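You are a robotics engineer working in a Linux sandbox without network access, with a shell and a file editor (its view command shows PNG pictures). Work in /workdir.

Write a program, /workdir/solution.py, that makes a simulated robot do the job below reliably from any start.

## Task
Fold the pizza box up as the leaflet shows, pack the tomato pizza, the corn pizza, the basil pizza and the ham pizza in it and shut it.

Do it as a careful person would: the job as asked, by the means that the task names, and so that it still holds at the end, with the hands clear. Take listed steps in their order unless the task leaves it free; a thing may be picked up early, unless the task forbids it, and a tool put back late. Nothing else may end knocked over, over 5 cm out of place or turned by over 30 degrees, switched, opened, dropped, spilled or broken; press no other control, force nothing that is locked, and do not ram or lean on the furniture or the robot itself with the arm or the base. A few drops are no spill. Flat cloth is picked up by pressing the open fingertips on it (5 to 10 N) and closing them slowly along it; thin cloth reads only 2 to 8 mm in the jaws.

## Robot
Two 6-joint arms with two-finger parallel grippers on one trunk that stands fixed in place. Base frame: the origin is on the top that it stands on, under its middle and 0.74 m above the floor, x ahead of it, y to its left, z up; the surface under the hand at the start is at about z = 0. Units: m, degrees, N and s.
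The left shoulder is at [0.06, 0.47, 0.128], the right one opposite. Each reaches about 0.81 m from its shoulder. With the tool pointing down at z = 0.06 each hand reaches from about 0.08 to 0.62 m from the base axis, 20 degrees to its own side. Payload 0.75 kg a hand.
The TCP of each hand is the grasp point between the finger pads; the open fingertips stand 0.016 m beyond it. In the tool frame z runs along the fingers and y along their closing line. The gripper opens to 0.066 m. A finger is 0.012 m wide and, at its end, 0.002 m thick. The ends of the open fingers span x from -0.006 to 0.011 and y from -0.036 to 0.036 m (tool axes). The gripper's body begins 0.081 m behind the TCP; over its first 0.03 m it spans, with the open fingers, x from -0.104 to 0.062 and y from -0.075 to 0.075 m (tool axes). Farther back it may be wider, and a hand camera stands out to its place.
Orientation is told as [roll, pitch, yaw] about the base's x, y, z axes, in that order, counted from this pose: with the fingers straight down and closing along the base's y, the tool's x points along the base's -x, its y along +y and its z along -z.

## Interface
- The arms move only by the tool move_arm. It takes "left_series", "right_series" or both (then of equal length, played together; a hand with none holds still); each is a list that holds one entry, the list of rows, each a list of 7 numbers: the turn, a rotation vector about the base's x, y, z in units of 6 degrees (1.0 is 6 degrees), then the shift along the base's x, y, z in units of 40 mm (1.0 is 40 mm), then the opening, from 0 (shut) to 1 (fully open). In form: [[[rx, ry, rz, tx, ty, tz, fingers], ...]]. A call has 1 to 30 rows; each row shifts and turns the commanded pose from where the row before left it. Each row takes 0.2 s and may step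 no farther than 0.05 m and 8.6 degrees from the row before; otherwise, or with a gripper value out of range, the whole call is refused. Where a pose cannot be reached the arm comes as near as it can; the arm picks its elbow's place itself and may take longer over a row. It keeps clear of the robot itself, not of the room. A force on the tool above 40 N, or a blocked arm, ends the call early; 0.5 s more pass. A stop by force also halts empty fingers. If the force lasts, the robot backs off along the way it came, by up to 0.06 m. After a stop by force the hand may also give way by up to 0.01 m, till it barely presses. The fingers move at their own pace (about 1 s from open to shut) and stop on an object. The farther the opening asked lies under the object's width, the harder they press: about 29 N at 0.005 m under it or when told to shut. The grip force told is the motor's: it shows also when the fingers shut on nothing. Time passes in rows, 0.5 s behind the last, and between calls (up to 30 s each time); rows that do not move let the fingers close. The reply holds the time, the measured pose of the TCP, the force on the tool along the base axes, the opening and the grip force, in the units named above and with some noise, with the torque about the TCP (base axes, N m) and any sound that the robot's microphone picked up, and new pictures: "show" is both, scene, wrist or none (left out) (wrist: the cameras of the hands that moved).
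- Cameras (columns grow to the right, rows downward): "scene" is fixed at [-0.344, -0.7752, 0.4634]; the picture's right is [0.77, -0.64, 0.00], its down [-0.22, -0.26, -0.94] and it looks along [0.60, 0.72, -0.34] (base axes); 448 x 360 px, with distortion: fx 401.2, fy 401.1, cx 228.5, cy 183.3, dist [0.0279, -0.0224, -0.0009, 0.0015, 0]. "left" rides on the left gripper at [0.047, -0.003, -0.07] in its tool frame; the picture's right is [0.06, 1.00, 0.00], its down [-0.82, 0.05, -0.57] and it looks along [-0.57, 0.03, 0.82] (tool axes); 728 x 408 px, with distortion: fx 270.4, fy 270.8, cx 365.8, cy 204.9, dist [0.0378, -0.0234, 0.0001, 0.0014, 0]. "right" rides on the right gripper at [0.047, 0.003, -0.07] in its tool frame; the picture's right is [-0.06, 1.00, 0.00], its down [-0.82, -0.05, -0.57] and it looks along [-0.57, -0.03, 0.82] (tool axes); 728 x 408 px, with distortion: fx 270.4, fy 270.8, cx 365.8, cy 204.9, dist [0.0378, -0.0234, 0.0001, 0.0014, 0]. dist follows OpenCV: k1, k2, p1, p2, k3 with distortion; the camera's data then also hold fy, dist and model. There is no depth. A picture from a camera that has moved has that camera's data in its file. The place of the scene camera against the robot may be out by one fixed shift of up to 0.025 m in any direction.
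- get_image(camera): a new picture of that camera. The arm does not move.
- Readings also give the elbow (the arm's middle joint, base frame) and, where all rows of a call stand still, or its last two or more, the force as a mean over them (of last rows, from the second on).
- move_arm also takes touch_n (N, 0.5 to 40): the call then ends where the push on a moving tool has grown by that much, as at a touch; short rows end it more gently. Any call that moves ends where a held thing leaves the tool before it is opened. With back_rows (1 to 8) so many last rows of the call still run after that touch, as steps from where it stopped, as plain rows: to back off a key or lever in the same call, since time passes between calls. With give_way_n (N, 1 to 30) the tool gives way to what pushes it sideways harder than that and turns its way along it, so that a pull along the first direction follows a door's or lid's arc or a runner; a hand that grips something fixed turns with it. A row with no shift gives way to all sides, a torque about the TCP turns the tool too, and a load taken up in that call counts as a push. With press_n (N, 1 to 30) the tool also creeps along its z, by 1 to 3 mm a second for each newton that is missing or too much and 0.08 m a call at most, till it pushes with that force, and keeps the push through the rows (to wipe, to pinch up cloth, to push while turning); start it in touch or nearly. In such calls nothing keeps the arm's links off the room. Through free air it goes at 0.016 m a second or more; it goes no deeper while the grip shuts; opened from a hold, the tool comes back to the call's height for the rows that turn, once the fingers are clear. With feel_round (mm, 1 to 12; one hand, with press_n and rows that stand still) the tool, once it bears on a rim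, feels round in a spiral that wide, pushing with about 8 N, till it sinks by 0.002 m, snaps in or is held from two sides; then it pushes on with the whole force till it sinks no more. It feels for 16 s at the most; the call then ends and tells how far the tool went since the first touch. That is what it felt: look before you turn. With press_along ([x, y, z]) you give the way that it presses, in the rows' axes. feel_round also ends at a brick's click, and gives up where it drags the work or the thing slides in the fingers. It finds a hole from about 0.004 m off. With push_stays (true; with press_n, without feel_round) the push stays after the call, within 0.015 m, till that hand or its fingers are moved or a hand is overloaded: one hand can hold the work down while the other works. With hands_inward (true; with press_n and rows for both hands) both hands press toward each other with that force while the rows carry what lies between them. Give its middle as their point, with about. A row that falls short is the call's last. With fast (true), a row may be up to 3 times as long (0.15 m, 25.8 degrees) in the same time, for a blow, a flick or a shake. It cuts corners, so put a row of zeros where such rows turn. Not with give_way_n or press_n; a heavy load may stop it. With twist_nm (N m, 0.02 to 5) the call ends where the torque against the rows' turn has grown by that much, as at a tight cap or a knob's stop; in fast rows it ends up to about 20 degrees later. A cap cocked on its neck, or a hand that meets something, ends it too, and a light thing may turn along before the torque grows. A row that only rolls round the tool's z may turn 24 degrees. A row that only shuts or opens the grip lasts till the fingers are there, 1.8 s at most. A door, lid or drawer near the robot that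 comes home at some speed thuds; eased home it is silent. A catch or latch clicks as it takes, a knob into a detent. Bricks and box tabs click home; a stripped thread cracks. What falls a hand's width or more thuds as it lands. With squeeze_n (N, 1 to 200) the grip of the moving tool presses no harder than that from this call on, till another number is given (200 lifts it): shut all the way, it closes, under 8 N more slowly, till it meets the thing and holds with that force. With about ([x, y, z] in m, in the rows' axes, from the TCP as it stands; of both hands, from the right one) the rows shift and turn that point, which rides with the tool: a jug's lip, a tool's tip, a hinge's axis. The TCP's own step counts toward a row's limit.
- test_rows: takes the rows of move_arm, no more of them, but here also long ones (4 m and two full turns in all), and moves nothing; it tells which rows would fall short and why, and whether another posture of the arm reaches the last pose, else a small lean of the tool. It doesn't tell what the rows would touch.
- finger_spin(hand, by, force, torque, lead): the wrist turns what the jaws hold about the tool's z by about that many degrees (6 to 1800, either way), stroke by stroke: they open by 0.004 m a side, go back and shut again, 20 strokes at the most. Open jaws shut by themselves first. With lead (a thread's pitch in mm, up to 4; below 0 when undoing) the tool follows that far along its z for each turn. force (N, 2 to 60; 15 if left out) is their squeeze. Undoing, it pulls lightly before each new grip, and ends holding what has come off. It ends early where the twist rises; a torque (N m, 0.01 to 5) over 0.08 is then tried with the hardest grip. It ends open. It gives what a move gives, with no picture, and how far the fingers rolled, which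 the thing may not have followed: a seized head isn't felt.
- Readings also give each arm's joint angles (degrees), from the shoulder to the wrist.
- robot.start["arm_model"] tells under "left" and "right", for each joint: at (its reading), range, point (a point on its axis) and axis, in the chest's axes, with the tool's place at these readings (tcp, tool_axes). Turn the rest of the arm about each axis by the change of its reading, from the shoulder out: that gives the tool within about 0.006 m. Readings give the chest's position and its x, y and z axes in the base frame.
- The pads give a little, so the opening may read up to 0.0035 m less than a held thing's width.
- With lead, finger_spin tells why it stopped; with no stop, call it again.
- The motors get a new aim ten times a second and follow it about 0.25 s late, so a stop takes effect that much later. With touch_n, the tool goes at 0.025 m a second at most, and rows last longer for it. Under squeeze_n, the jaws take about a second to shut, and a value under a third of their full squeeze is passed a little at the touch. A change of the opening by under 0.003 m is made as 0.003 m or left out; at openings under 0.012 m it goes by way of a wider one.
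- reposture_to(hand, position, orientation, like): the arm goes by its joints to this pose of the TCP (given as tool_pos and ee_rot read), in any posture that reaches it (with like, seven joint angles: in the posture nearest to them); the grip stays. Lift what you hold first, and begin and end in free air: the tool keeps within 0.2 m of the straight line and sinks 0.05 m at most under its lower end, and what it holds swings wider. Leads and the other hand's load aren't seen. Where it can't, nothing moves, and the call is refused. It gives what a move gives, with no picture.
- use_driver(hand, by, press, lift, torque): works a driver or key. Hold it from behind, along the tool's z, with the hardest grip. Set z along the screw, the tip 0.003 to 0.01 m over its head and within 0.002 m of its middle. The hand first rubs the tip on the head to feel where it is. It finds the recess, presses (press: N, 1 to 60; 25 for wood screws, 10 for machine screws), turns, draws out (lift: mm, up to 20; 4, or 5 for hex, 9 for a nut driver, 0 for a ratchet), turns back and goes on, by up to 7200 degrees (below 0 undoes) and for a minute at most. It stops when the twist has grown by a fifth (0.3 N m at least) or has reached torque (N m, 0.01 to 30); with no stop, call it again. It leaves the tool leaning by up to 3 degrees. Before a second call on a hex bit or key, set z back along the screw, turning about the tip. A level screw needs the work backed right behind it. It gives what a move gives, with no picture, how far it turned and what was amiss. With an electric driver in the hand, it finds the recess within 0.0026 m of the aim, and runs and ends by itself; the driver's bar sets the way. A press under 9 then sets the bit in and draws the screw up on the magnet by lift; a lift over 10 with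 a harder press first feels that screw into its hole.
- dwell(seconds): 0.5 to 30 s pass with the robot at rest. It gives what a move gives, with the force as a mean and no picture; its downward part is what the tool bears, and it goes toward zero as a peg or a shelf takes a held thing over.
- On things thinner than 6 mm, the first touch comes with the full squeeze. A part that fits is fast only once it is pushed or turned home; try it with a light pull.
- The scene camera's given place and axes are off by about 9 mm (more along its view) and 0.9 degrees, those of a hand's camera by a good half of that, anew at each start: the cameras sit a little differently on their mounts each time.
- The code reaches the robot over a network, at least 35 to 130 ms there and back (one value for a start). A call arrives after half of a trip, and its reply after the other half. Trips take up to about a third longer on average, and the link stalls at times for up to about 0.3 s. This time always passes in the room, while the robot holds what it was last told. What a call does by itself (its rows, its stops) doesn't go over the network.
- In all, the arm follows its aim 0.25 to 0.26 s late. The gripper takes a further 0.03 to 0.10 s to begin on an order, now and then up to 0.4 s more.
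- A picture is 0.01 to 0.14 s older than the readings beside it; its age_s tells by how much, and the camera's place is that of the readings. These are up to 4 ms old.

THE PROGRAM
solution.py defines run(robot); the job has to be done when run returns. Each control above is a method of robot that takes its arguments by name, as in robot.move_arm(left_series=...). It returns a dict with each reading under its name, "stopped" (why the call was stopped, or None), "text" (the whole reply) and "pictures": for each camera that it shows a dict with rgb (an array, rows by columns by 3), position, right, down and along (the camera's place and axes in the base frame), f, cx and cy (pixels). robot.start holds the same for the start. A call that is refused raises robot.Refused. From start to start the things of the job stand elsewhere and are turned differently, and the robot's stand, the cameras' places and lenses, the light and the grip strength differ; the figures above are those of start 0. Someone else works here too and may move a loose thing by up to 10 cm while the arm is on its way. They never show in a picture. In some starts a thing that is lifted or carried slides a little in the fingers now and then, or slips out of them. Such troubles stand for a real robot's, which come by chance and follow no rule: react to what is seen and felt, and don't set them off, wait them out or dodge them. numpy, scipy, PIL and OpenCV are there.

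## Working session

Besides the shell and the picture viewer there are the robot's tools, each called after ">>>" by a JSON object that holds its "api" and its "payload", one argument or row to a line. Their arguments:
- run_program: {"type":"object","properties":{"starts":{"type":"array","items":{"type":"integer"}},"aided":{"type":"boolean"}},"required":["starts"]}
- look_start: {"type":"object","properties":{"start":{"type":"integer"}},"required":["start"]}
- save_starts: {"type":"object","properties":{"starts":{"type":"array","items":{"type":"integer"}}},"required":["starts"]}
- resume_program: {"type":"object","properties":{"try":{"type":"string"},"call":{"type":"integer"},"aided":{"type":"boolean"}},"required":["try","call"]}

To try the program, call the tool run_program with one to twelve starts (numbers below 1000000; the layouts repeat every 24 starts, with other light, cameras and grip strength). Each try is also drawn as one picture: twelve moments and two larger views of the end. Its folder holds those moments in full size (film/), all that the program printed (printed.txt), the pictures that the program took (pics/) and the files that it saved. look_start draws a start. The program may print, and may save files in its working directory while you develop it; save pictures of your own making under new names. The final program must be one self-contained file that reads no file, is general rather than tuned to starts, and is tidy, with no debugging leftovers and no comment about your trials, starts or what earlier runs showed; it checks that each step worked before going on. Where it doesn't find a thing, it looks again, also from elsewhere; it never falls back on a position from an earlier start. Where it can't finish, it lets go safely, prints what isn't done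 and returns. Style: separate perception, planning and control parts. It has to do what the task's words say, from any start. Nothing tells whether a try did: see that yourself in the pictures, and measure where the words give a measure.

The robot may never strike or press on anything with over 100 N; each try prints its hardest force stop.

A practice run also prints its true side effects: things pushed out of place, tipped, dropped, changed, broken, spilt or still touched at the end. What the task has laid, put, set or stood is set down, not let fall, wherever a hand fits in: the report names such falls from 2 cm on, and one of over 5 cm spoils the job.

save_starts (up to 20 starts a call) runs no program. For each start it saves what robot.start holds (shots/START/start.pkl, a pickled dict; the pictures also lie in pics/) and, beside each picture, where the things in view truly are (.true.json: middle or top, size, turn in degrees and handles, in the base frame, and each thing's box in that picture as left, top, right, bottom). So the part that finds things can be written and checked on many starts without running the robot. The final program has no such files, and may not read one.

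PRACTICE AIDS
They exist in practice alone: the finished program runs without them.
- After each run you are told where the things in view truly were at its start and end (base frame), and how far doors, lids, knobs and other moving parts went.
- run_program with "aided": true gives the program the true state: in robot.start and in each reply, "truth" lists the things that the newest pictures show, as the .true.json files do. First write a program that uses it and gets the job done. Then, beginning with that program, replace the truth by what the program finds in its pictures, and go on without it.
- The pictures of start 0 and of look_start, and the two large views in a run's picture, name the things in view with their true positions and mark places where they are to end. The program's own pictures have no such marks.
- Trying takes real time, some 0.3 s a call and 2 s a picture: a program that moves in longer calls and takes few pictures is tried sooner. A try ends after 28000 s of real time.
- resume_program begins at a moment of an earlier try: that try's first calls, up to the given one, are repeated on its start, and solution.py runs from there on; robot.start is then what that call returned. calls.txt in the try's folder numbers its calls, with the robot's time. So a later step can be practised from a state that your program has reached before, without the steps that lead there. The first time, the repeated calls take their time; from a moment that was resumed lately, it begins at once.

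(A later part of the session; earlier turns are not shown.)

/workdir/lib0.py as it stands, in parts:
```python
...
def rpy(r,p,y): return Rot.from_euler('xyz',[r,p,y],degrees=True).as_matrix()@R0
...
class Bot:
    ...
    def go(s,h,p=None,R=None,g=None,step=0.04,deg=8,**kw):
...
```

```bash
cd /workdir; ls runs/004_start0 runs/004_start0/pics; cat runs/004_start0/calls.txt | cut -c1-200 | head -8; cat > tmp/l.py <<'E'
import pickle,cv2,numpy as np
o=pickle.load(open('runs/004_start0/out.pkl','rb'))
ims=[cv2.rotate(r['pictures']['left']['rgb'],cv2.ROTATE_180) for r in o]
cv2.imwrite('tmp/a.png',np.vstack([np.hstack(ims[i:i+2]) for i in range(0,10,2)])[...,::-1])
E
python3 tmp/l.py
```

```text
runs/004_start0:
calls.txt
film
film.png
out.pkl
pics
printed.txt
solution.py

runs/004_start0/pics:
000_left.json
000_left.png
000_right.json
000_right.png
000_scene.json
000_scene.png
002_left.json
002_left.png
004_left.json
004_left.png
007_left.json
007_left.png
009_left.json
009_left.png
011_left.json
011_left.png
013_left.json
013_left.png
016_left.json
016_left.png
018_left.json
018_left.png
020_left.json
020_left.png
022_left.json
022_left.png
023_left.json
023_left.png
023_scene.json
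023_scene.png
1 2.0 s move_arm
2 2.0 s get_image
3 3.8 s move_arm
4 3.8 s get_image
5 5.2 s move_arm
6 5.2 s get_image
7 6.4 s move_arm
8 6.4 s get_image
```

View /workdir/tmp/a.png

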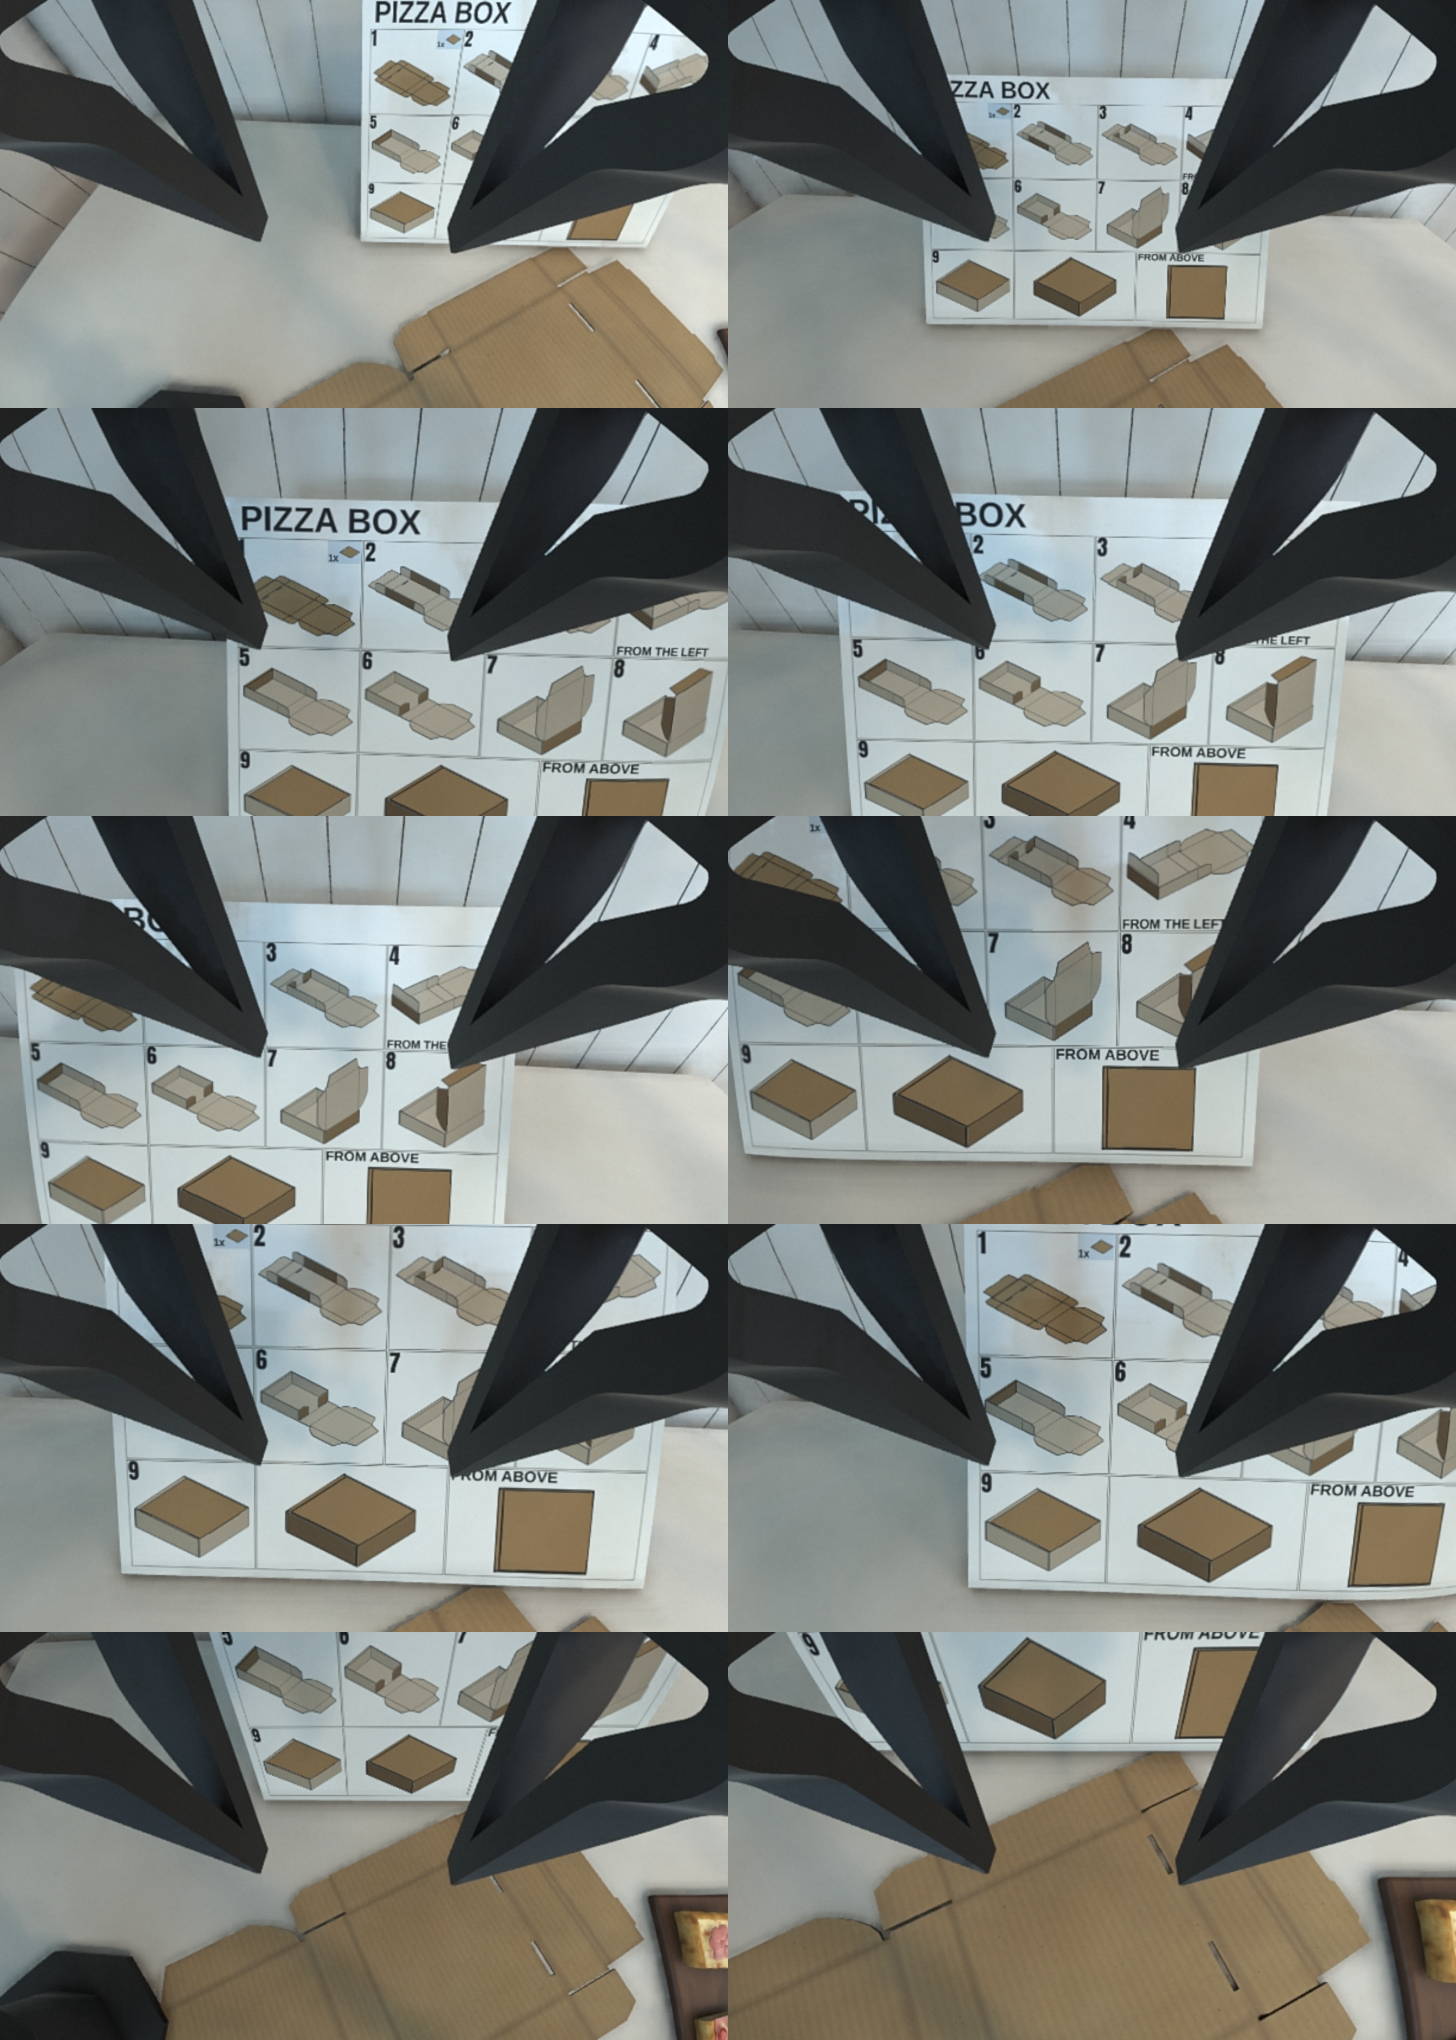

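```bash
cd /workdir; cat > tmp/l2.py <<'E'
import cv2,numpy as np
a=cv2.imread('tmp/a.png')
def c(x,y,w=130,h=110): return cv2.resize(a[y:y+h,x:x+w],None,fx=3.6,fy=3.6,interpolation=cv2.INTER_CUBIC)
t=[c(980,1245),c(252,1235),c(385,1235),c(1120,820),c(978,1358),c(252,1350),c(990,935),c(610,655),c(128,1462)]
cv2.imwrite('tmp/b.png',np.vstack([np.hstack(t[i:i+3]) for i in (0,3,6)]))
E
python3 tmp/l2.py
```

```text
(no output)
```

View /workdir/tmp/b.png

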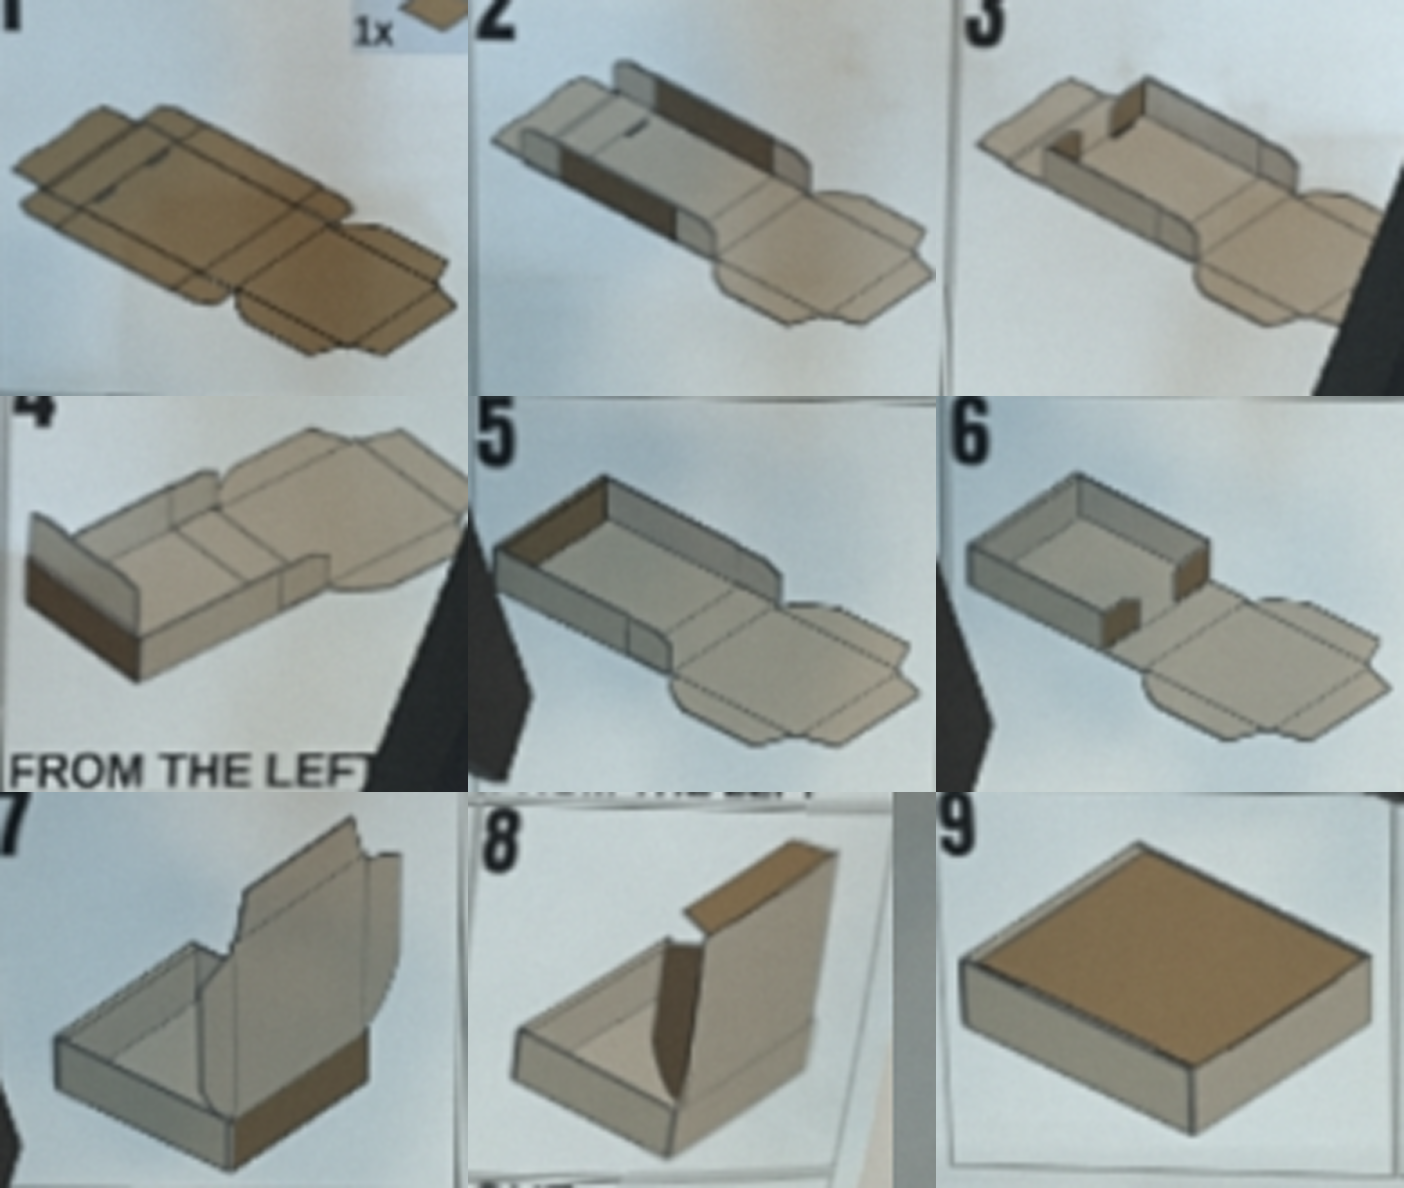

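```bash
cd /workdir; cat > tmp/geo.py <<'E'
import json,numpy as np,collections,pickle
D=collections.defaultdict(list)
def add(things):
    T={t['name']:t for t in things}
    if 'pizza box' not in T: return
    b=T['pizza box']; a=np.radians(b['yaw']); c=np.array(b['centre'])
    R=np.array([[np.cos(a),-np.sin(a),0],[np.sin(a),np.cos(a),0],[0,0,1]])
    c[2]=0
    for n,t in T.items():
        if 'pivot' in t:
            f=lambda p:(np.array(p)-c)@R
            D[n].append(np.r_[f(t['centre']),f(t['pivot']),np.array(t['axis'])@R/1000,f(t['handles'][0]) if 'handles' in t else [0,0,0],np.array(t['shut_open'])/1000])
        if n=='pizza box inside': D[n].append((np.array(t['top'])-c)@R)
for s in range(24):
    add(sum([json.load(open(f'shots/{s}/pics/000_{c}.true.json'))['things'] for c in ['scene','left','right']],[]))
for r in pickle.load(open('runs/004_start0/out.pkl','rb')): add(r['truth'])
np.set_printoptions(suppress=True,linewidth=200,precision=1)
for n,v in D.items(): print(f'{n:30}',len(v),np.mean(v,0)*1000)
E
python3 tmp/geo.py
```

```text
pizza box inside               35 [-0.1  1.6  3. ]
pizza box right lid wing       19 [101.1 231.5   2.   81.5 228.4   2.    0.   -1.    0.  115.5 243.    2.   90.    0. ]
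pizza box right back ear       29 [111.4 116.5   2.  111.9  88.2   2.    1.    0.    0.  107.  137.7   2.   90.    0. ]
pizza box left lid wing        16 [-101.8  231.7    2.   -82.1  228.3    2.    -0.     1.     0.  -116.3  243.1    2.    90.     0. ]
pizza box lid flap             14 [ -0.1 335.3   2.   -0.1 314.7   2.    1.    0.    0.   -0.2 348.7   2.   90.    0. ]
pizza box left back ear        15 [-111.5  116.2    2.  -112.3   88.1    2.     1.    -0.     0.  -101.4  137.7    2.    90.     0. ]
pizza box lid                  18 [ -0.2 228.2   2.   -0.2 141.5   2.    1.    0.    0.    0.    0.    0.   90.    0. ]
pizza box back wall            31 [ -0.1 116.8   2.   -0.2  91.7   2.    1.    0.    0.    0.    0.    0.   90.    0. ]
pizza box left side            22 [-111.9   -0.3    2.   -86.5   -0.     2.    -0.     1.     0.     0.     0.     0.    90.     0. ]
pizza box right front ear      20 [ 111.4 -117.4    2.   112.3  -88.2    2.    -1.    -0.     0.   107.5 -140.3    2.    90.     0. ]
pizza box front wall           18 [   0.4 -116.9    2.     0.1  -91.4    2.    -1.    -0.     0.     0.     0.     0.    90.     0. ]
pizza box wall top             20 [  -0.1 -145.     2.     0.2 -141.6    2.    -1.    -0.     0.     0.     0.     0.    90.     0. ]
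pizza box inner wall           22 [   0.1 -173.2    2.     0.1 -148.5    2.    -1.    -0.     0.     0.3 -189.8    2.    90.     0. ]
pizza box right side           22 [111.4   0.3   2.   86.3   0.3   2.    0.   -1.    0.    0.    0.    0.   90.    0. ]
pizza box left front ear       14 [-111.2 -117.7    2.  -112.   -88.6    2.    -1.    -0.     0.  -101.4 -140.3    2.    90.     0. ]
```

```bash
cd /workdir; cat > main.py <<'E'
def run(robot):
    import os,sys
    print(os.getcwd(), os.listdir('.'), os.path.exists('/workdir/lib0.py'), __file__ if '__file__' in globals() else None, sys.version, os.cpu_count())
    b=Bot(robot)
    out=[]
    def snap(h):
        r=robot.get_image(camera=h); r['state']={k:v for k,v in b.last.items() if k!='pictures'}; out.append(r); return r
    for p,o in [([0.22,0.30,0.28],(0,35,0)),([0.2,0.15,0.28],(0,35,0)),([0.2,0.15,0.18],(0,35,-30)),([0.15,0.25,0.15],(0,30,-60)),([0.2,0.1,0.12],(0,25,-60)),([0.22,0.0,0.12],(0,10,-60)),([0.2,0.15,0.2],(0,0,-60)),([0.25,0.35,0.2],(0,0,-60))]:
        b.go('left',p,rpy(*o)); snap('left')
    for p,o in [([0.22,-0.25,0.25],(0,35,0)),([0.22,-0.05,0.25],(0,35,30)),([0.22,-0.05,0.14],(0,25,70)),([0.22,0.03,0.14],(0,10,70)),([0.2,-0.1,0.14],(0,0,70)),([0.17,-0.22,0.12],(0,15,70))]:
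        b.go('right',p,rpy(*o)); snap('right')
    pickle.dump(out,open('out.pkl','wb'))
E
cat lib0.py main.py > solution.py
```

```text
(no output)
```

>>> {"api": "run_program", "payload": {
  "starts": [0,15],
  "aided": true
}}

```text
start 0: the program ran to its end; ended at 22 s after 28 calls; force stops 0; side effects: none; picture: runs/005_start0/film.png
truly, at the start (base frame, m): pizza box middle [0.188, 0.071, 0.002], turned 29.0 degrees; tomato pizza middle [0.112, -0.203, 0.021], turned -85.0 degrees; pizza box inside top [0.187, 0.072, 0.003], turned 29.0 degrees; corn pizza middle [0.115, -0.297, 0.021], turned -2.0 degrees; basil pizza middle [0.219, -0.292, 0.021], turned 94.0 degrees; ham pizza middle [0.215, -0.198, 0.021], turned 179.0 degrees; pizza box right lid wing middle [0.164, 0.322, 0.002], turned to 0.0 degrees (shut 90.0, open 0.0); wooden serving board middle [0.165, -0.247, 0.006], turned -88.0 degrees; pizza box right back ear middle [0.229, 0.227, 0.002], turned to 0.0 degrees (shut 90.0, open 0.0); leaflet middle [0.462, 0.102, 0.133], turned -88.0 degrees
truly, at the end (base frame, m): pizza box middle [0.188, 0.071, 0.002], turned 29.0 degrees; tomato pizza middle [0.112, -0.203, 0.021], turned -85.0 degrees; pizza box inside top [0.187, 0.072, 0.003], turned 29.0 degrees; corn pizza middle [0.115, -0.297, 0.021], turned -2.0 degrees; basil pizza middle [0.219, -0.292, 0.021], turned 94.0 degrees; ham pizza middle [0.215, -0.198, 0.021], turned 179.0 degrees; wooden serving board middle [0.165, -0.247, 0.006], turned -88.0 degrees; pizza box left front ear middle [0.148, -0.086, 0.002], turned to -0.0 degrees (shut 90.0, open 0.0); pizza box right lid wing middle [0.164, 0.322, 0.002], turned to 0.0 degrees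 (shut 90.0, open 0.0); pizza box right back ear middle [0.229, 0.227, 0.002], turned to 0.0 degrees (shut 90.0, open 0.0); pizza box inner wall middle [0.272, -0.081, 0.002], turned to 0.0 degrees (shut 90.0, open 0.0); pizza box wall top middle [0.258, -0.056, 0.002], turned to -0.0 degrees (shut 90.0, open 0.0); pizza box front wall middle [0.245, -0.031, 0.002], turned to -0.0 degrees (shut 90.0, open 0.0); pizza box lid middle [0.077, 0.27, 0.002], turned to 0.0 degrees (shut 90.0, open 0.0); pizza box back wall middle [0.131, 0.173, 0.002], turned to -0.0 degrees (shut 90.0, open 0.0); pizza box lid flap middle [0.025, 0.364, 0.002], turned to 0.0 degrees (shut 90.0, open 0.0)
truly, parts that move: pizza box right lid wing turns from 90 (shut) to 0 (open) degrees: 0 at the start, 0 to 0 on the way, 0 at the end; pizza box right back ear turns from 90 (shut) to 0 (open) degrees: 0 at the start, 0 to 0 on the way, 0 at the end; pizza box lid turns from 90 (shut) to 0 (open) degrees: 0 at the start, 0 to 0 on the way, 0 at the end; pizza box back wall turns from 90 (shut) to 0 (open) degrees: -0 at the start, -0 to -0 on the way, -0 at the end; pizza box right side turns from 90 (shut) to 0 (open) degrees: 0 at the start, 0 to 0 on the way, 0 at the end; pizza box lid flap turns from 90 (shut) to 0 (open) degrees: 0 at the start, 0 to 0 on the way, 0 at the end; pizza box left lid wing turns from 90 (shut) to 0 (open) degrees: 0 at the start, 0 to 0 on the way, 0 at the end; pizza box right front ear turns from 90 (shut) to 0 (open) degrees: -0 at the start, -0 to -0 on the way, -0 at the end
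/workdir/runs/005_start0 ['.link', 'solution.py', 'printed.txt', 'pics'] True solution.py 3.13.15 (main, Aug  5 2026, 12:25:43) [GCC 15.3.0] 2
left cmd [0.22 0.3  0.28] [ 0. 35.  0.] err [2.4 0.  4.4] [ 0.6 -1.2 -0.2] F [1.0, -0.6, 0.6] w 0.0661 None
left cmd [0.2  0.15 0.28] [ 0. 35.  0.] err [-1.3  2.2  0.3] [ 1.1 -0.7 -0.2] F [-0.8, 2.1, -1.3] w 0.0661 None
left cmd [0.2  0.15 0.18] [  0.  35. -30.] err [1.7 1.  4.6] [-0.3 -0.6  0.7] F [0.6, -0.3, 0.7] w 0.0661 None
left cmd [0.15 0.25 0.15] [  0.  30. -60.] err [ 0.8 -0.2  0.7] [ 0.3 -0.   0.8] F [1.7, -2.4, 1.0] w 0.0661 None
left cmd [0.2  0.1  0.12] [  0.  25. -60.] err [0.  6.2 0.3] [ 0.  -0.3 -0. ] F [-1.0, 3.1, -0.2] w 0.0661 None
left cmd [0.22 0.   0.12] [  0.  10. -60.] err [-2.4  5.3 -2.2] [0.7 0.  0. ] F [-0.9, 3.8, 0.0] w 0.0661 None
left cmd [0.2  0.15 0.2 ] [  0.   0. -60.] err [-2.4 -0.5 -4.5] [ 0.6  0.1 -0. ] F [0.7, -1.6, 0.9] w 0.0661 None
left cmd [0.25 0.35 0.2 ] [  0.   0. -60.] err [-0.4 -0.7  2.8] [-0.3  0.2  0.2] F [1.0, -1.2, 0.5] w 0.0661 None
right cmd [ 0.22 -0.25  0.25] [ 0. 35.  0.] err [-0.3 -1.8 -1.2] [-0.7 -0.3  0.1] F [-1.5, -1.9, -1.0] w 0.0661 None
right cmd [ 0.22 -0.05  0.25] [ 0. 35. 30.] err [ -1.2 -55.1  -3.5] [-0.4 -0.4 -8.7] F [-2.1, -3.1, -1.2] w 0.0661 None
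right cmd [ 0.22 -0.05  0.14] [ 0. 25. 70.] err [  0.1 -56.9  -5.5] [ 0.1  1.7 -9.1] F [1.6, 2.3, -0.3] w 0.0661 None
right cmd [0.22 0.03 0.14] [ 0. 10. 70.] err [ -0.2 -61.7  -5.3] [ 0.5  3.6 -7.7] F [-1.3, -2.9, -1.1] w 0.0661 None
right cmd [ 0.2  -0.1   0.14] [ 0.  0. 70.] err [ -0.4 -55.4  -6.4] [ 1.3  4.7 -6.8] F [0.5, 1.0, 1.2] w 0.0661 None
right cmd [ 0.17 -0.22  0.12] [ 0. 15. 70.] err [ -0.4 -55.6   1.3] [ 1.4  2.8 -7.9] F [1.0, 2.0, 0.0] w 0.0661 None

start 15: the program ran to its end; ended at 23 s after 28 calls; force stops 0; side effects: none; picture: runs/005_start15/film.png
truly, at the start (base frame, m): pizza box middle [0.21, 0.125, 0.002], turned 0.0 degrees; tomato pizza middle [0.146, -0.195, 0.021], turned -76.0 degrees; pizza box inside top [0.21, 0.127, 0.003], turned 0.0 degrees; corn pizza middle [0.164, -0.287, 0.021], turned 7.0 degrees; basil pizza middle [0.266, -0.267, 0.021], turned 103.0 degrees; ham pizza middle [0.248, -0.175, 0.021], turned -172.0 degrees; pizza box right front ear middle [0.321, 0.007, 0.002], turned to -0.0 degrees (shut 90.0, open 0.0); pizza box front wall middle [0.21, 0.008, 0.002], turned to -0.0 degrees (shut 90.0, open 0.0); pizza box wall top middle [0.21, -0.02, 0.002], turned to -0.0 degrees (shut 90.0, open 0.0); pizza box inner wall middle [0.21, -0.048, 0.002], turned to 0.0 degrees (shut 90.0, open 0.0); leaflet middle [0.472, 0.074, 0.133], turned -88.0 degrees; pizza box right side middle [0.322, 0.125, 0.002], turned to 0.0 degrees (shut 90.0, open 0.0); pizza box left front ear middle [0.098, 0.008, 0.002], turned to -0.0 degrees (shut 90.0, open 0.0); pizza box left side middle [0.099, 0.125, 0.002], turned to 0.0 degrees (shut 90.0, open 0.0); wooden serving board middle [0.206, -0.231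, 0.006], turned -79.0 degrees; pizza box right back ear middle [0.322, 0.241, 0.002], turned to 0.0 degrees (shut 90.0, open 0.0)
truly, at the end (base frame, m): pizza box middle [0.21, 0.125, 0.002], turned 0.0 degrees; tomato pizza middle [0.146, -0.195, 0.021], turned -76.0 degrees; pizza box inside top [0.21, 0.127, 0.003], turned 0.0 degrees; corn pizza middle [0.164, -0.287, 0.021], turned 7.0 degrees; basil pizza middle [0.266, -0.267, 0.021], turned 103.0 degrees; ham pizza middle [0.248, -0.175, 0.021], turned -172.0 degrees; wooden serving board middle [0.206, -0.231, 0.006], turned -79.0 degrees; pizza box lid middle [0.211, 0.353, 0.002], turned to 0.0 degrees (shut 90.0, open 0.0); pizza box right lid wing middle [0.312, 0.356, 0.002], turned to 0.0 degrees (shut 90.0, open 0.0); pizza box back wall middle [0.211, 0.242, 0.002], turned to -0.0 degrees (shut 90.0, open 0.0); pizza box lid flap middle [0.211, 0.46, 0.002], turned to 0.0 degrees (shut 90.0, open 0.0); pizza box right back ear middle [0.322, 0.241, 0.002], turned to 0.0 degrees (shut 90.0, open 0.0); pizza box left lid wing middle [0.109, 0.357, 0.002], turned to 0.0 degrees (shut 90.0, open 0.0); pizza box inner wall middle [0.21, -0.048, 0.002], turned to 0.0 degrees (shut 90.0, open 0.0); pizza box wall top middle [0.21, -0.02, 0.002], turned to -0.0 degrees (shut 90.0, open 0.0); pizza box left back ear middle [0.099, 0.242, 0.002], turned to 0.0 degrees (shut 90.0, open 0.0)
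truly, parts that move: pizza box right front ear turns from 90 (shut) to 0 (open) degrees: -0 at the start, -0 to -0 on the way, -0 at the end; pizza box front wall turns from 90 (shut) to 0 (open) degrees: -0 at the start, -0 to -0 on the way, -0 at the end; pizza box wall top turns from 90 (shut) to 0 (open) degrees: -0 at the start, -0 to -0 on the way, -0 at the end; pizza box inner wall turns from 90 (shut) to 0 (open) degrees: 0 at the start, 0 to 0 on the way, 0 at the end; pizza box right side turns from 90 (shut) to 0 (open) degrees: 0 at the start, 0 to 0 on the way, 0 at the end; pizza box left front ear turns from 90 (shut) to 0 (open) degrees: -0 at the start, -0 to -0 on the way, -0 at the end; pizza box left side turns from 90 (shut) to 0 (open) degrees: 0 at the start, 0 to 0 on the way, 0 at the end; pizza box right back ear turns from 90 (shut) to 0 (open) degrees: 0 at the start, 0 to 0 on the way, 0 at the end
/workdir/runs/005_start15 ['.link', 'solution.py', 'printed.txt', 'pics'] True solution.py 3.13.15 (main, Aug  5 2026, 12:25:43) [GCC 15.3.0] 2
left cmd [0.22 0.3  0.28] [ 0. 35.  0.] err [ 4.7 -0.2  9.3] [-0.2 -0.5  1.3] F [1.3, -0.4, 1.7] w 0.066 None
left cmd [0.2  0.15 0.28] [ 0. 35.  0.] err [-1.5  5.   5.8] [-0.1 -0.3  0.8] F [-0.6, 2.3, -0.6] w 0.066 None
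left cmd [0.2  0.15 0.18] [  0.  35. -30.] err [1.3 1.7 9.9] [-1.1  0.1  1.6] F [0.7, -1.0, 0.4] w 0.066 None
left cmd [0.15 0.25 0.15] [  0.  30. -60.] err [0.3 1.4 9.2] [-0.3  1.3  1.6] F [0.7, -2.1, 0.7] w 0.066 None
left cmd [0.2  0.1  0.12] [  0.  25. -60.] err [0.3 4.6 5.9] [0.1 1.2 0.6] F [-0.5, 3.3, -0.8] w 0.066 None
left cmd [0.22 0.   0.12] [  0.  10. -60.] err [-2.   6.4  3. ] [0.3 1.7 0.3] F [-2.1, 3.9, -1.2] w 0.066 None
left cmd [0.2  0.15 0.2 ] [  0.   0. -60.] err [-1.1 -1.9  3.5] [0.1 1.6 0. ] F [0.5, -2.1, 0.6] w 0.066 None
left cmd [0.25 0.35 0.2 ] [  0.   0. -60.] err [ 1.  -0.2  8.5] [-0.8  1.3  0.2] F [1.2, -0.4, 0.1] w 0.066 None
right cmd [ 0.22 -0.25  0.25] [ 0. 35.  0.] err [ 3.7 -2.1  5.6] [ 0.1 -1.5 -0.1] F [0.1, 0.6, 0.9] w 0.066 None
right cmd [ 0.22 -0.05  0.25] [ 0. 35. 30.] err [  1.8 -60.9  -0.3] [-0.1 -0.3 -8.9] F [-2.5, -3.5, -2.6] w 0.066 None
right cmd [ 0.22 -0.05  0.14] [ 0. 25. 70.] err [ -0.8 -57.3   0.3] [ 0.9  1.9 -9.1] F [-0.2, 0.9, 0.5] w 0.066 None
right cmd [0.22 0.03 0.14] [ 0. 10. 70.] err [ -0.3 -59.9  -4.9] [ 0.9  4.  -7.6] F [-1.8, -2.8, -0.3] w 0.066 None
right cmd [ 0.2  -0.1   0.14] [ 0.  0. 70.] err [ -2.6 -55.9  -4. ] [ 1.6  5.  -7. ] F [1.0, 2.9, -0.1] w 0.066 None
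right cmd [ 0.17 -0.22  0.12] [ 0. 15. 70.] err [ -2.  -54.2  -1.2] [ 1.7  2.9 -8.1] F [0.2, 1.2, 0.0] w 0.066 None
```

```bash
cd /workdir; head -1 runs/*_start15/printed.txt
```

```text
/workdir/runs/005_start15 ['.link', 'solution.py', 'printed.txt', 'pics'] True solution.py 3.13.15 (main, Aug  5 2026, 12:25:43) [GCC 15.3.0] 2
```

```bash
cd /workdir; cat > tmp/l.py <<'E'
import pickle,cv2,numpy as np
o=pickle.load(open('runs/005_start0/out.pkl','rb'))
ims=[list(r['pictures'].values())[0]['rgb'] for r in o]
sel=[1,2,3,4,5,6,10,12]
ims=[ims[i] for i in sel]
cv2.imwrite('tmp/a.png',np.vstack([np.hstack(ims[i:i+2]) for i in range(0,8,2)])[...,::-1])
E
python3 tmp/l.py
```

```text
(no output)
```

View /workdir/tmp/a.png

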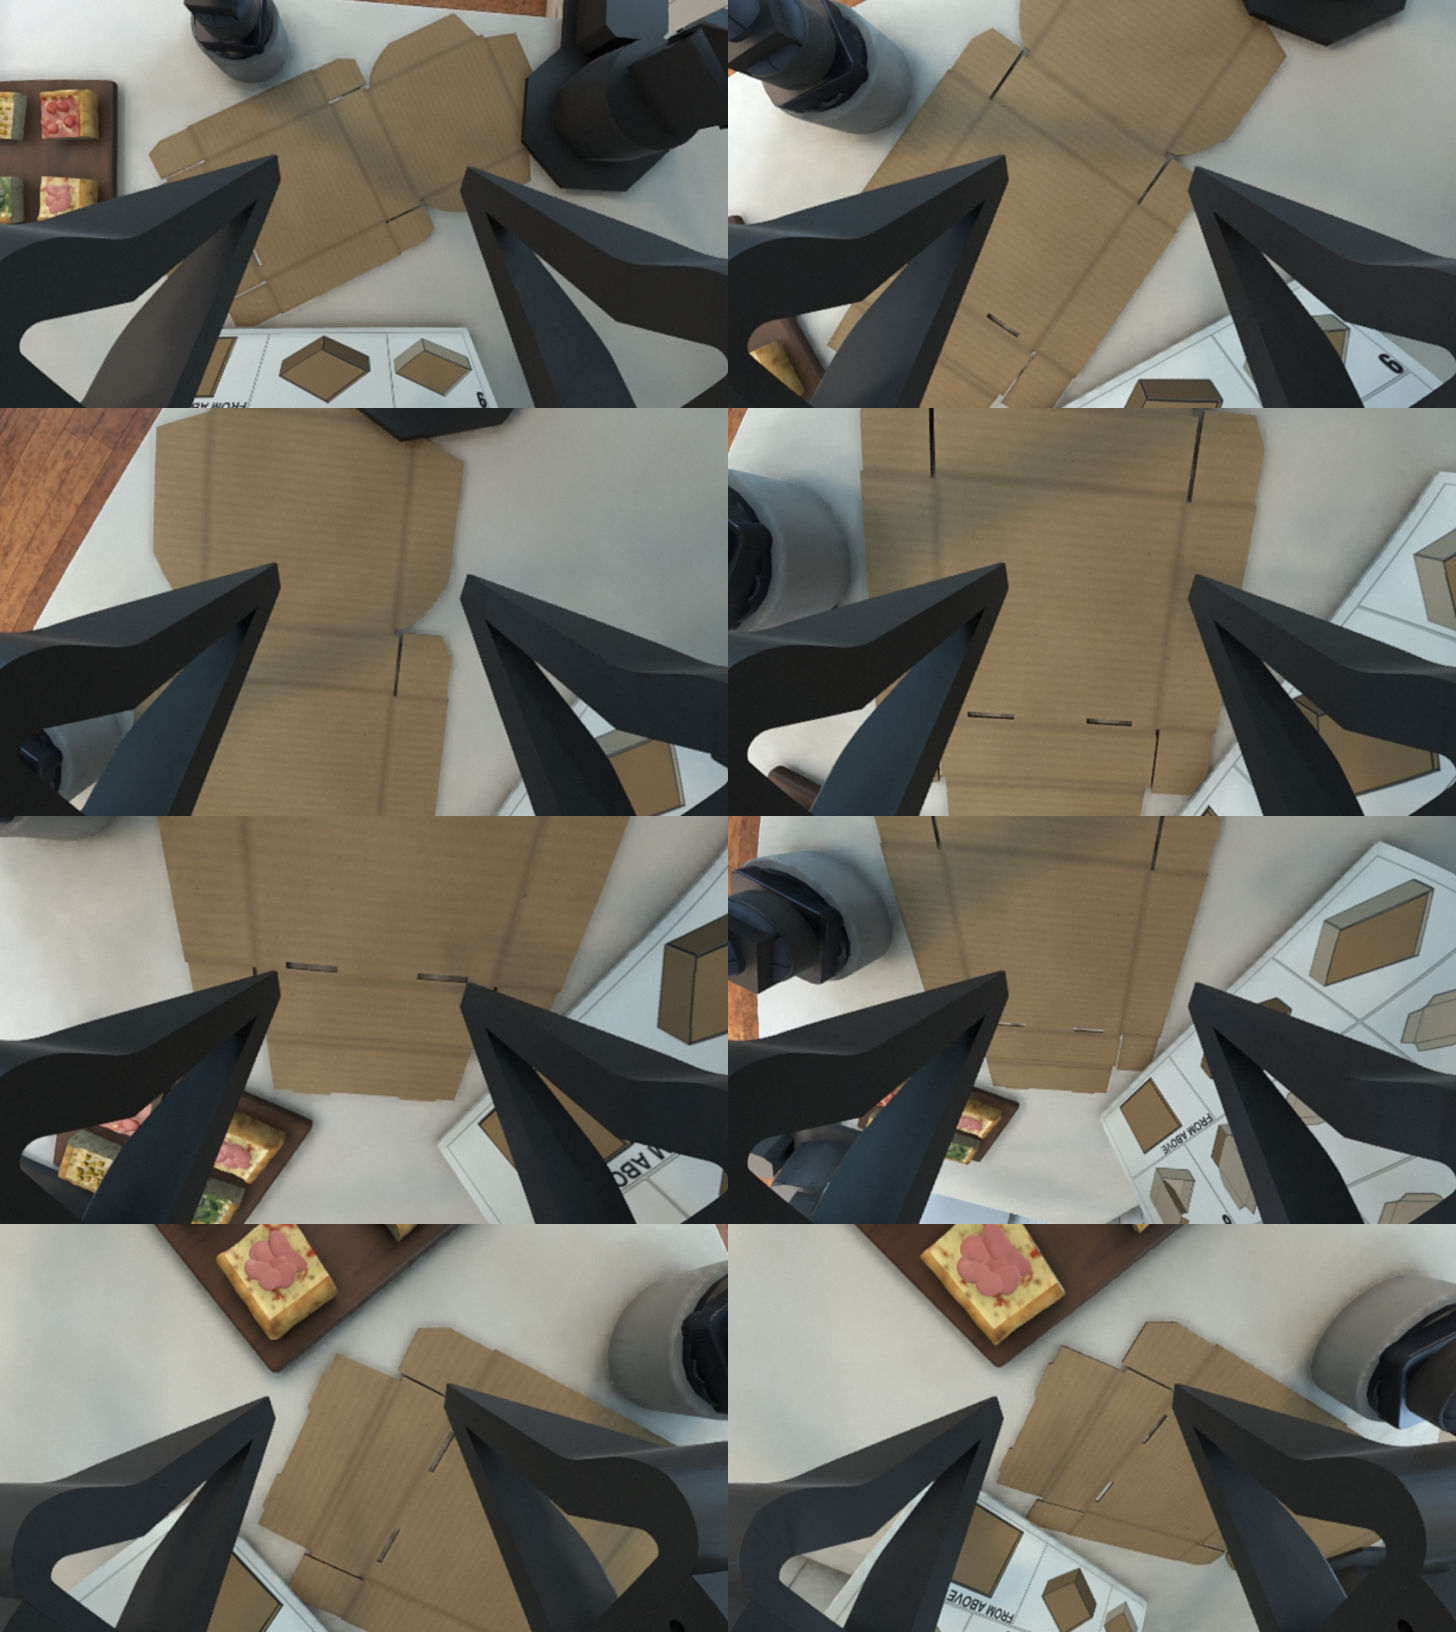

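```bash
cd /workdir; cat > vis0.py <<'E'
import numpy as np, cv2
def cam_of(p):
    R=np.array([p['right'],p['down'],p['along']]); u,_,vt=np.linalg.svd(R); R=u@vt
    K=np.array([[p['f'],0,p['cx']],[0,p.get('fy',p['f']),p['cy']],[0,0,1]])
    return dict(R=R,t=np.array(p['position'],float),K=K,d=np.array(p.get('dist',[0]*5),float),rgb=p['rgb'])
def proj(c,P):
    X=(P-c['t'])@c['R'].T; z=X[...,2]; x=X[...,0]/z; y=X[...,1]/z
    k1,k2,p1,p2,k3=c['d']; r2=x*x+y*y; g=1+r2*(k1+r2*(k2+r2*k3))
    u=x*g+2*p1*x*y+p2*(r2+2*x*x); v=y*g+p1*(r2+2*y*y)+2*p2*x*y
    uv=np.stack([u*c['K'][0,0]+c['K'][0,2],v*c['K'][1,1]+c['K'][1,2]],-1)
    uv[(z<0.01)|(r2>2.9)]=-1e4
    return uv
def boxT(x,y,yaw):
    a=np.radians(yaw); return np.array([[np.cos(a),-np.sin(a),0],[np.sin(a),np.cos(a),0],[0,0,1]]),np.array([x,y,0.])
def rectify(c,B,xr=(-.16,.16),yr=(-.22,.38),res=0.001,z=0.003):
    xs=np.arange(xr[0],xr[1],res); ys=np.arange(yr[1],yr[0],-res)
    X,Y=np.meshgrid(xs,ys); P=np.stack([X,Y,np.full_like(X,z)],-1)@B[0].T+B[1]
    uv=proj(c,P).astype(np.float32)
    return cv2.remap(c['rgb'],uv[...,0],uv[...,1],cv2.INTER_CUBIC)
E
cat > tmp/r.py <<'E'
import pickle,cv2,numpy as np,sys
sys.path.insert(0,'.')
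from vis0 import *
rows=[]
for run,B in (('005_start0',boxT(.188,.071,29)),('005_start15',boxT(.21,.125,0))):
    o=pickle.load(open(f'runs/{run}/out.pkl','rb'))
    ims=[]
    for i in [1,2,4,9,10]:
        c=cam_of(list(o[i]['pictures'].values())[0]); im=rectify(c,B)
        f=lambda x,y:(int(x+160),int(380-y))
        for x in(-86.5,86.5): cv2.line(im,f(x,-91),f(x,91),(0,255,0))
        for y in(-91.5,91.5,141.5,314.7,-145): cv2.line(im,f(-86,y),f(86,y),(0,255,0))
        ims.append(im)
    rows.append(np.hstack(ims))
cv2.imwrite('tmp/a.png',np.vstack(rows)[...,::-1])
E
python3 tmp/r.py
```

```text
(no output)
```

View /workdir/tmp/a.png

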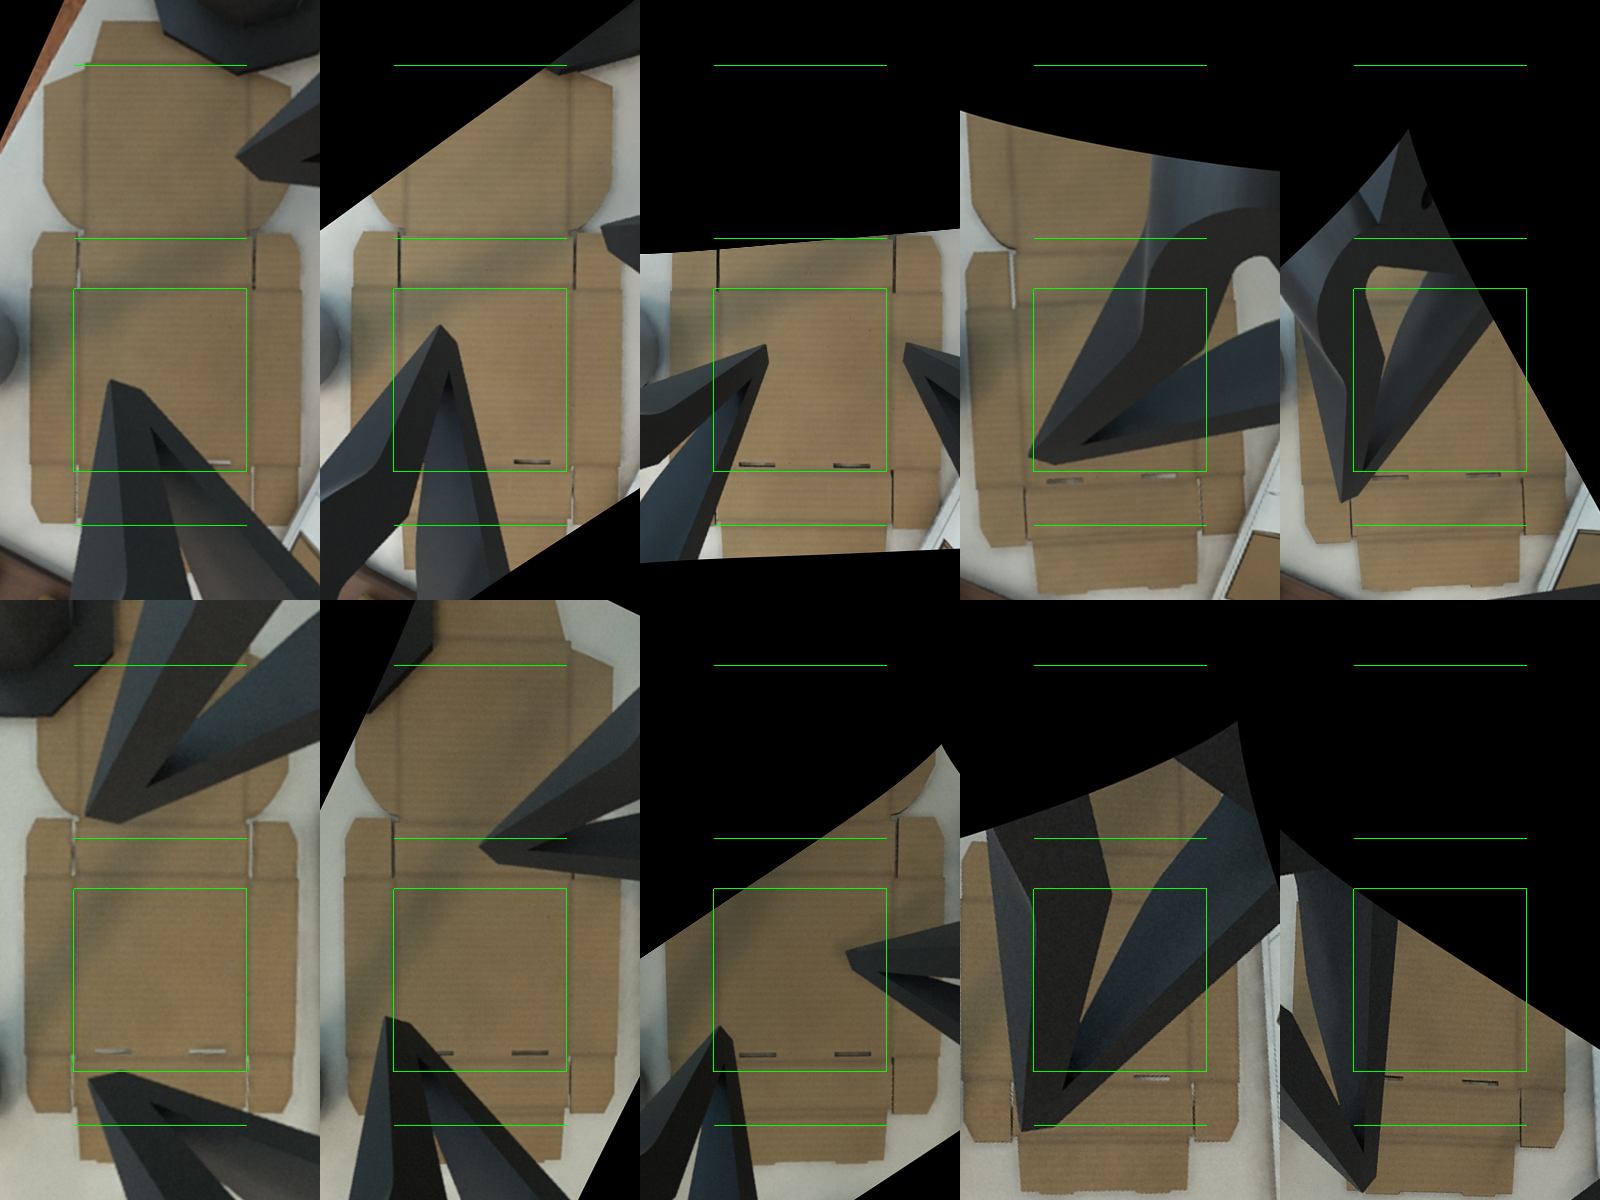

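```bash
cd /workdir; cat > tmp/f.py <<'E'
import pickle,cv2,numpy as np,sys
sys.path.insert(0,'.')
from vis0 import *; from lib0 import *
np.set_printoptions(suppress=True,linewidth=200,precision=4)
rows=[]
for h in ('left','right'):
    t=[]
    for s in range(8):
        d=pickle.load(open(f'shots/{s}/start.pkl','rb')); p=d['pictures'][h]; c=cam_of(p)
        R=rpy(*d[h+'_ee_rot']); 
        if s<4: print(h,s,R.T@(c['t']-d[h+'_tool_pos']),(c['R']@R)[2],(c['R']@R)[0],p['cx'],p['cy'],p['fy'],p['dist'],d[h+'_gripper_width'])
        t.append(cv2.resize(p['rgb'][130:230,220:510],None,fx=1.3,fy=1.3))
    rows+= [np.hstack(t[:4]),np.hstack(t[4:])]
cv2.imwrite('tmp/a.png',np.vstack(rows)[...,::-1])
E
python3 tmp/f.py
```

```text
left 0 [ 0.0483 -0.0014 -0.071 ] [-0.5742  0.0357  0.8179] [ 0.0604  0.9982 -0.0012] 365.8 204.9 270.8 [ 0.0378 -0.0234  0.0001  0.0014  0.    ] 0.0661
left 1 [ 0.047  -0.0018 -0.0685] [-0.5747  0.036   0.8175] [ 0.0617  0.9981 -0.0006] 365.8 204.9 270.8 [ 0.0378 -0.0234  0.0001  0.0014  0.    ] 0.066
left 2 [ 0.0458 -0.003  -0.0708] [-0.5738  0.0355  0.8183] [ 0.0613  0.9981 -0.0002] 365.8 204.9 270.8 [ 0.0378 -0.0234  0.0001  0.0014  0.    ] 0.0659
left 3 [ 0.0474 -0.004  -0.0707] [-0.5738  0.033   0.8183] [0.0587 0.9983 0.0008] 365.8 204.9 270.8 [ 0.0378 -0.0234  0.0001  0.0014  0.    ] 0.066
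right 0 [ 0.0465  0.002  -0.0706] [-0.574  -0.0332  0.8182] [-0.0587  0.9983 -0.0008] 365.8 204.9 270.8 [ 0.0378 -0.0234  0.0001  0.0014  0.    ] 0.0661
right 1 [ 0.0465  0.0025 -0.0705] [-0.5744 -0.0336  0.8179] [-0.0581  0.9983  0.0002] 365.8 204.9 270.8 [ 0.0378 -0.0234  0.0001  0.0014  0.    ] 0.066
right 2 [ 0.048   0.0027 -0.0704] [-0.5738 -0.0343  0.8183] [-0.0594  0.9982  0.0002] 365.8 204.9 270.8 [ 0.0378 -0.0234  0.0001  0.0014  0.    ] 0.0659
right 3 [ 0.0474  0.0037 -0.0705] [-0.5732 -0.0361  0.8186] [-0.0605  0.9982  0.0017] 365.8 204.9 270.8 [ 0.0378 -0.0234  0.0001  0.0014  0.    ] 0.066
```

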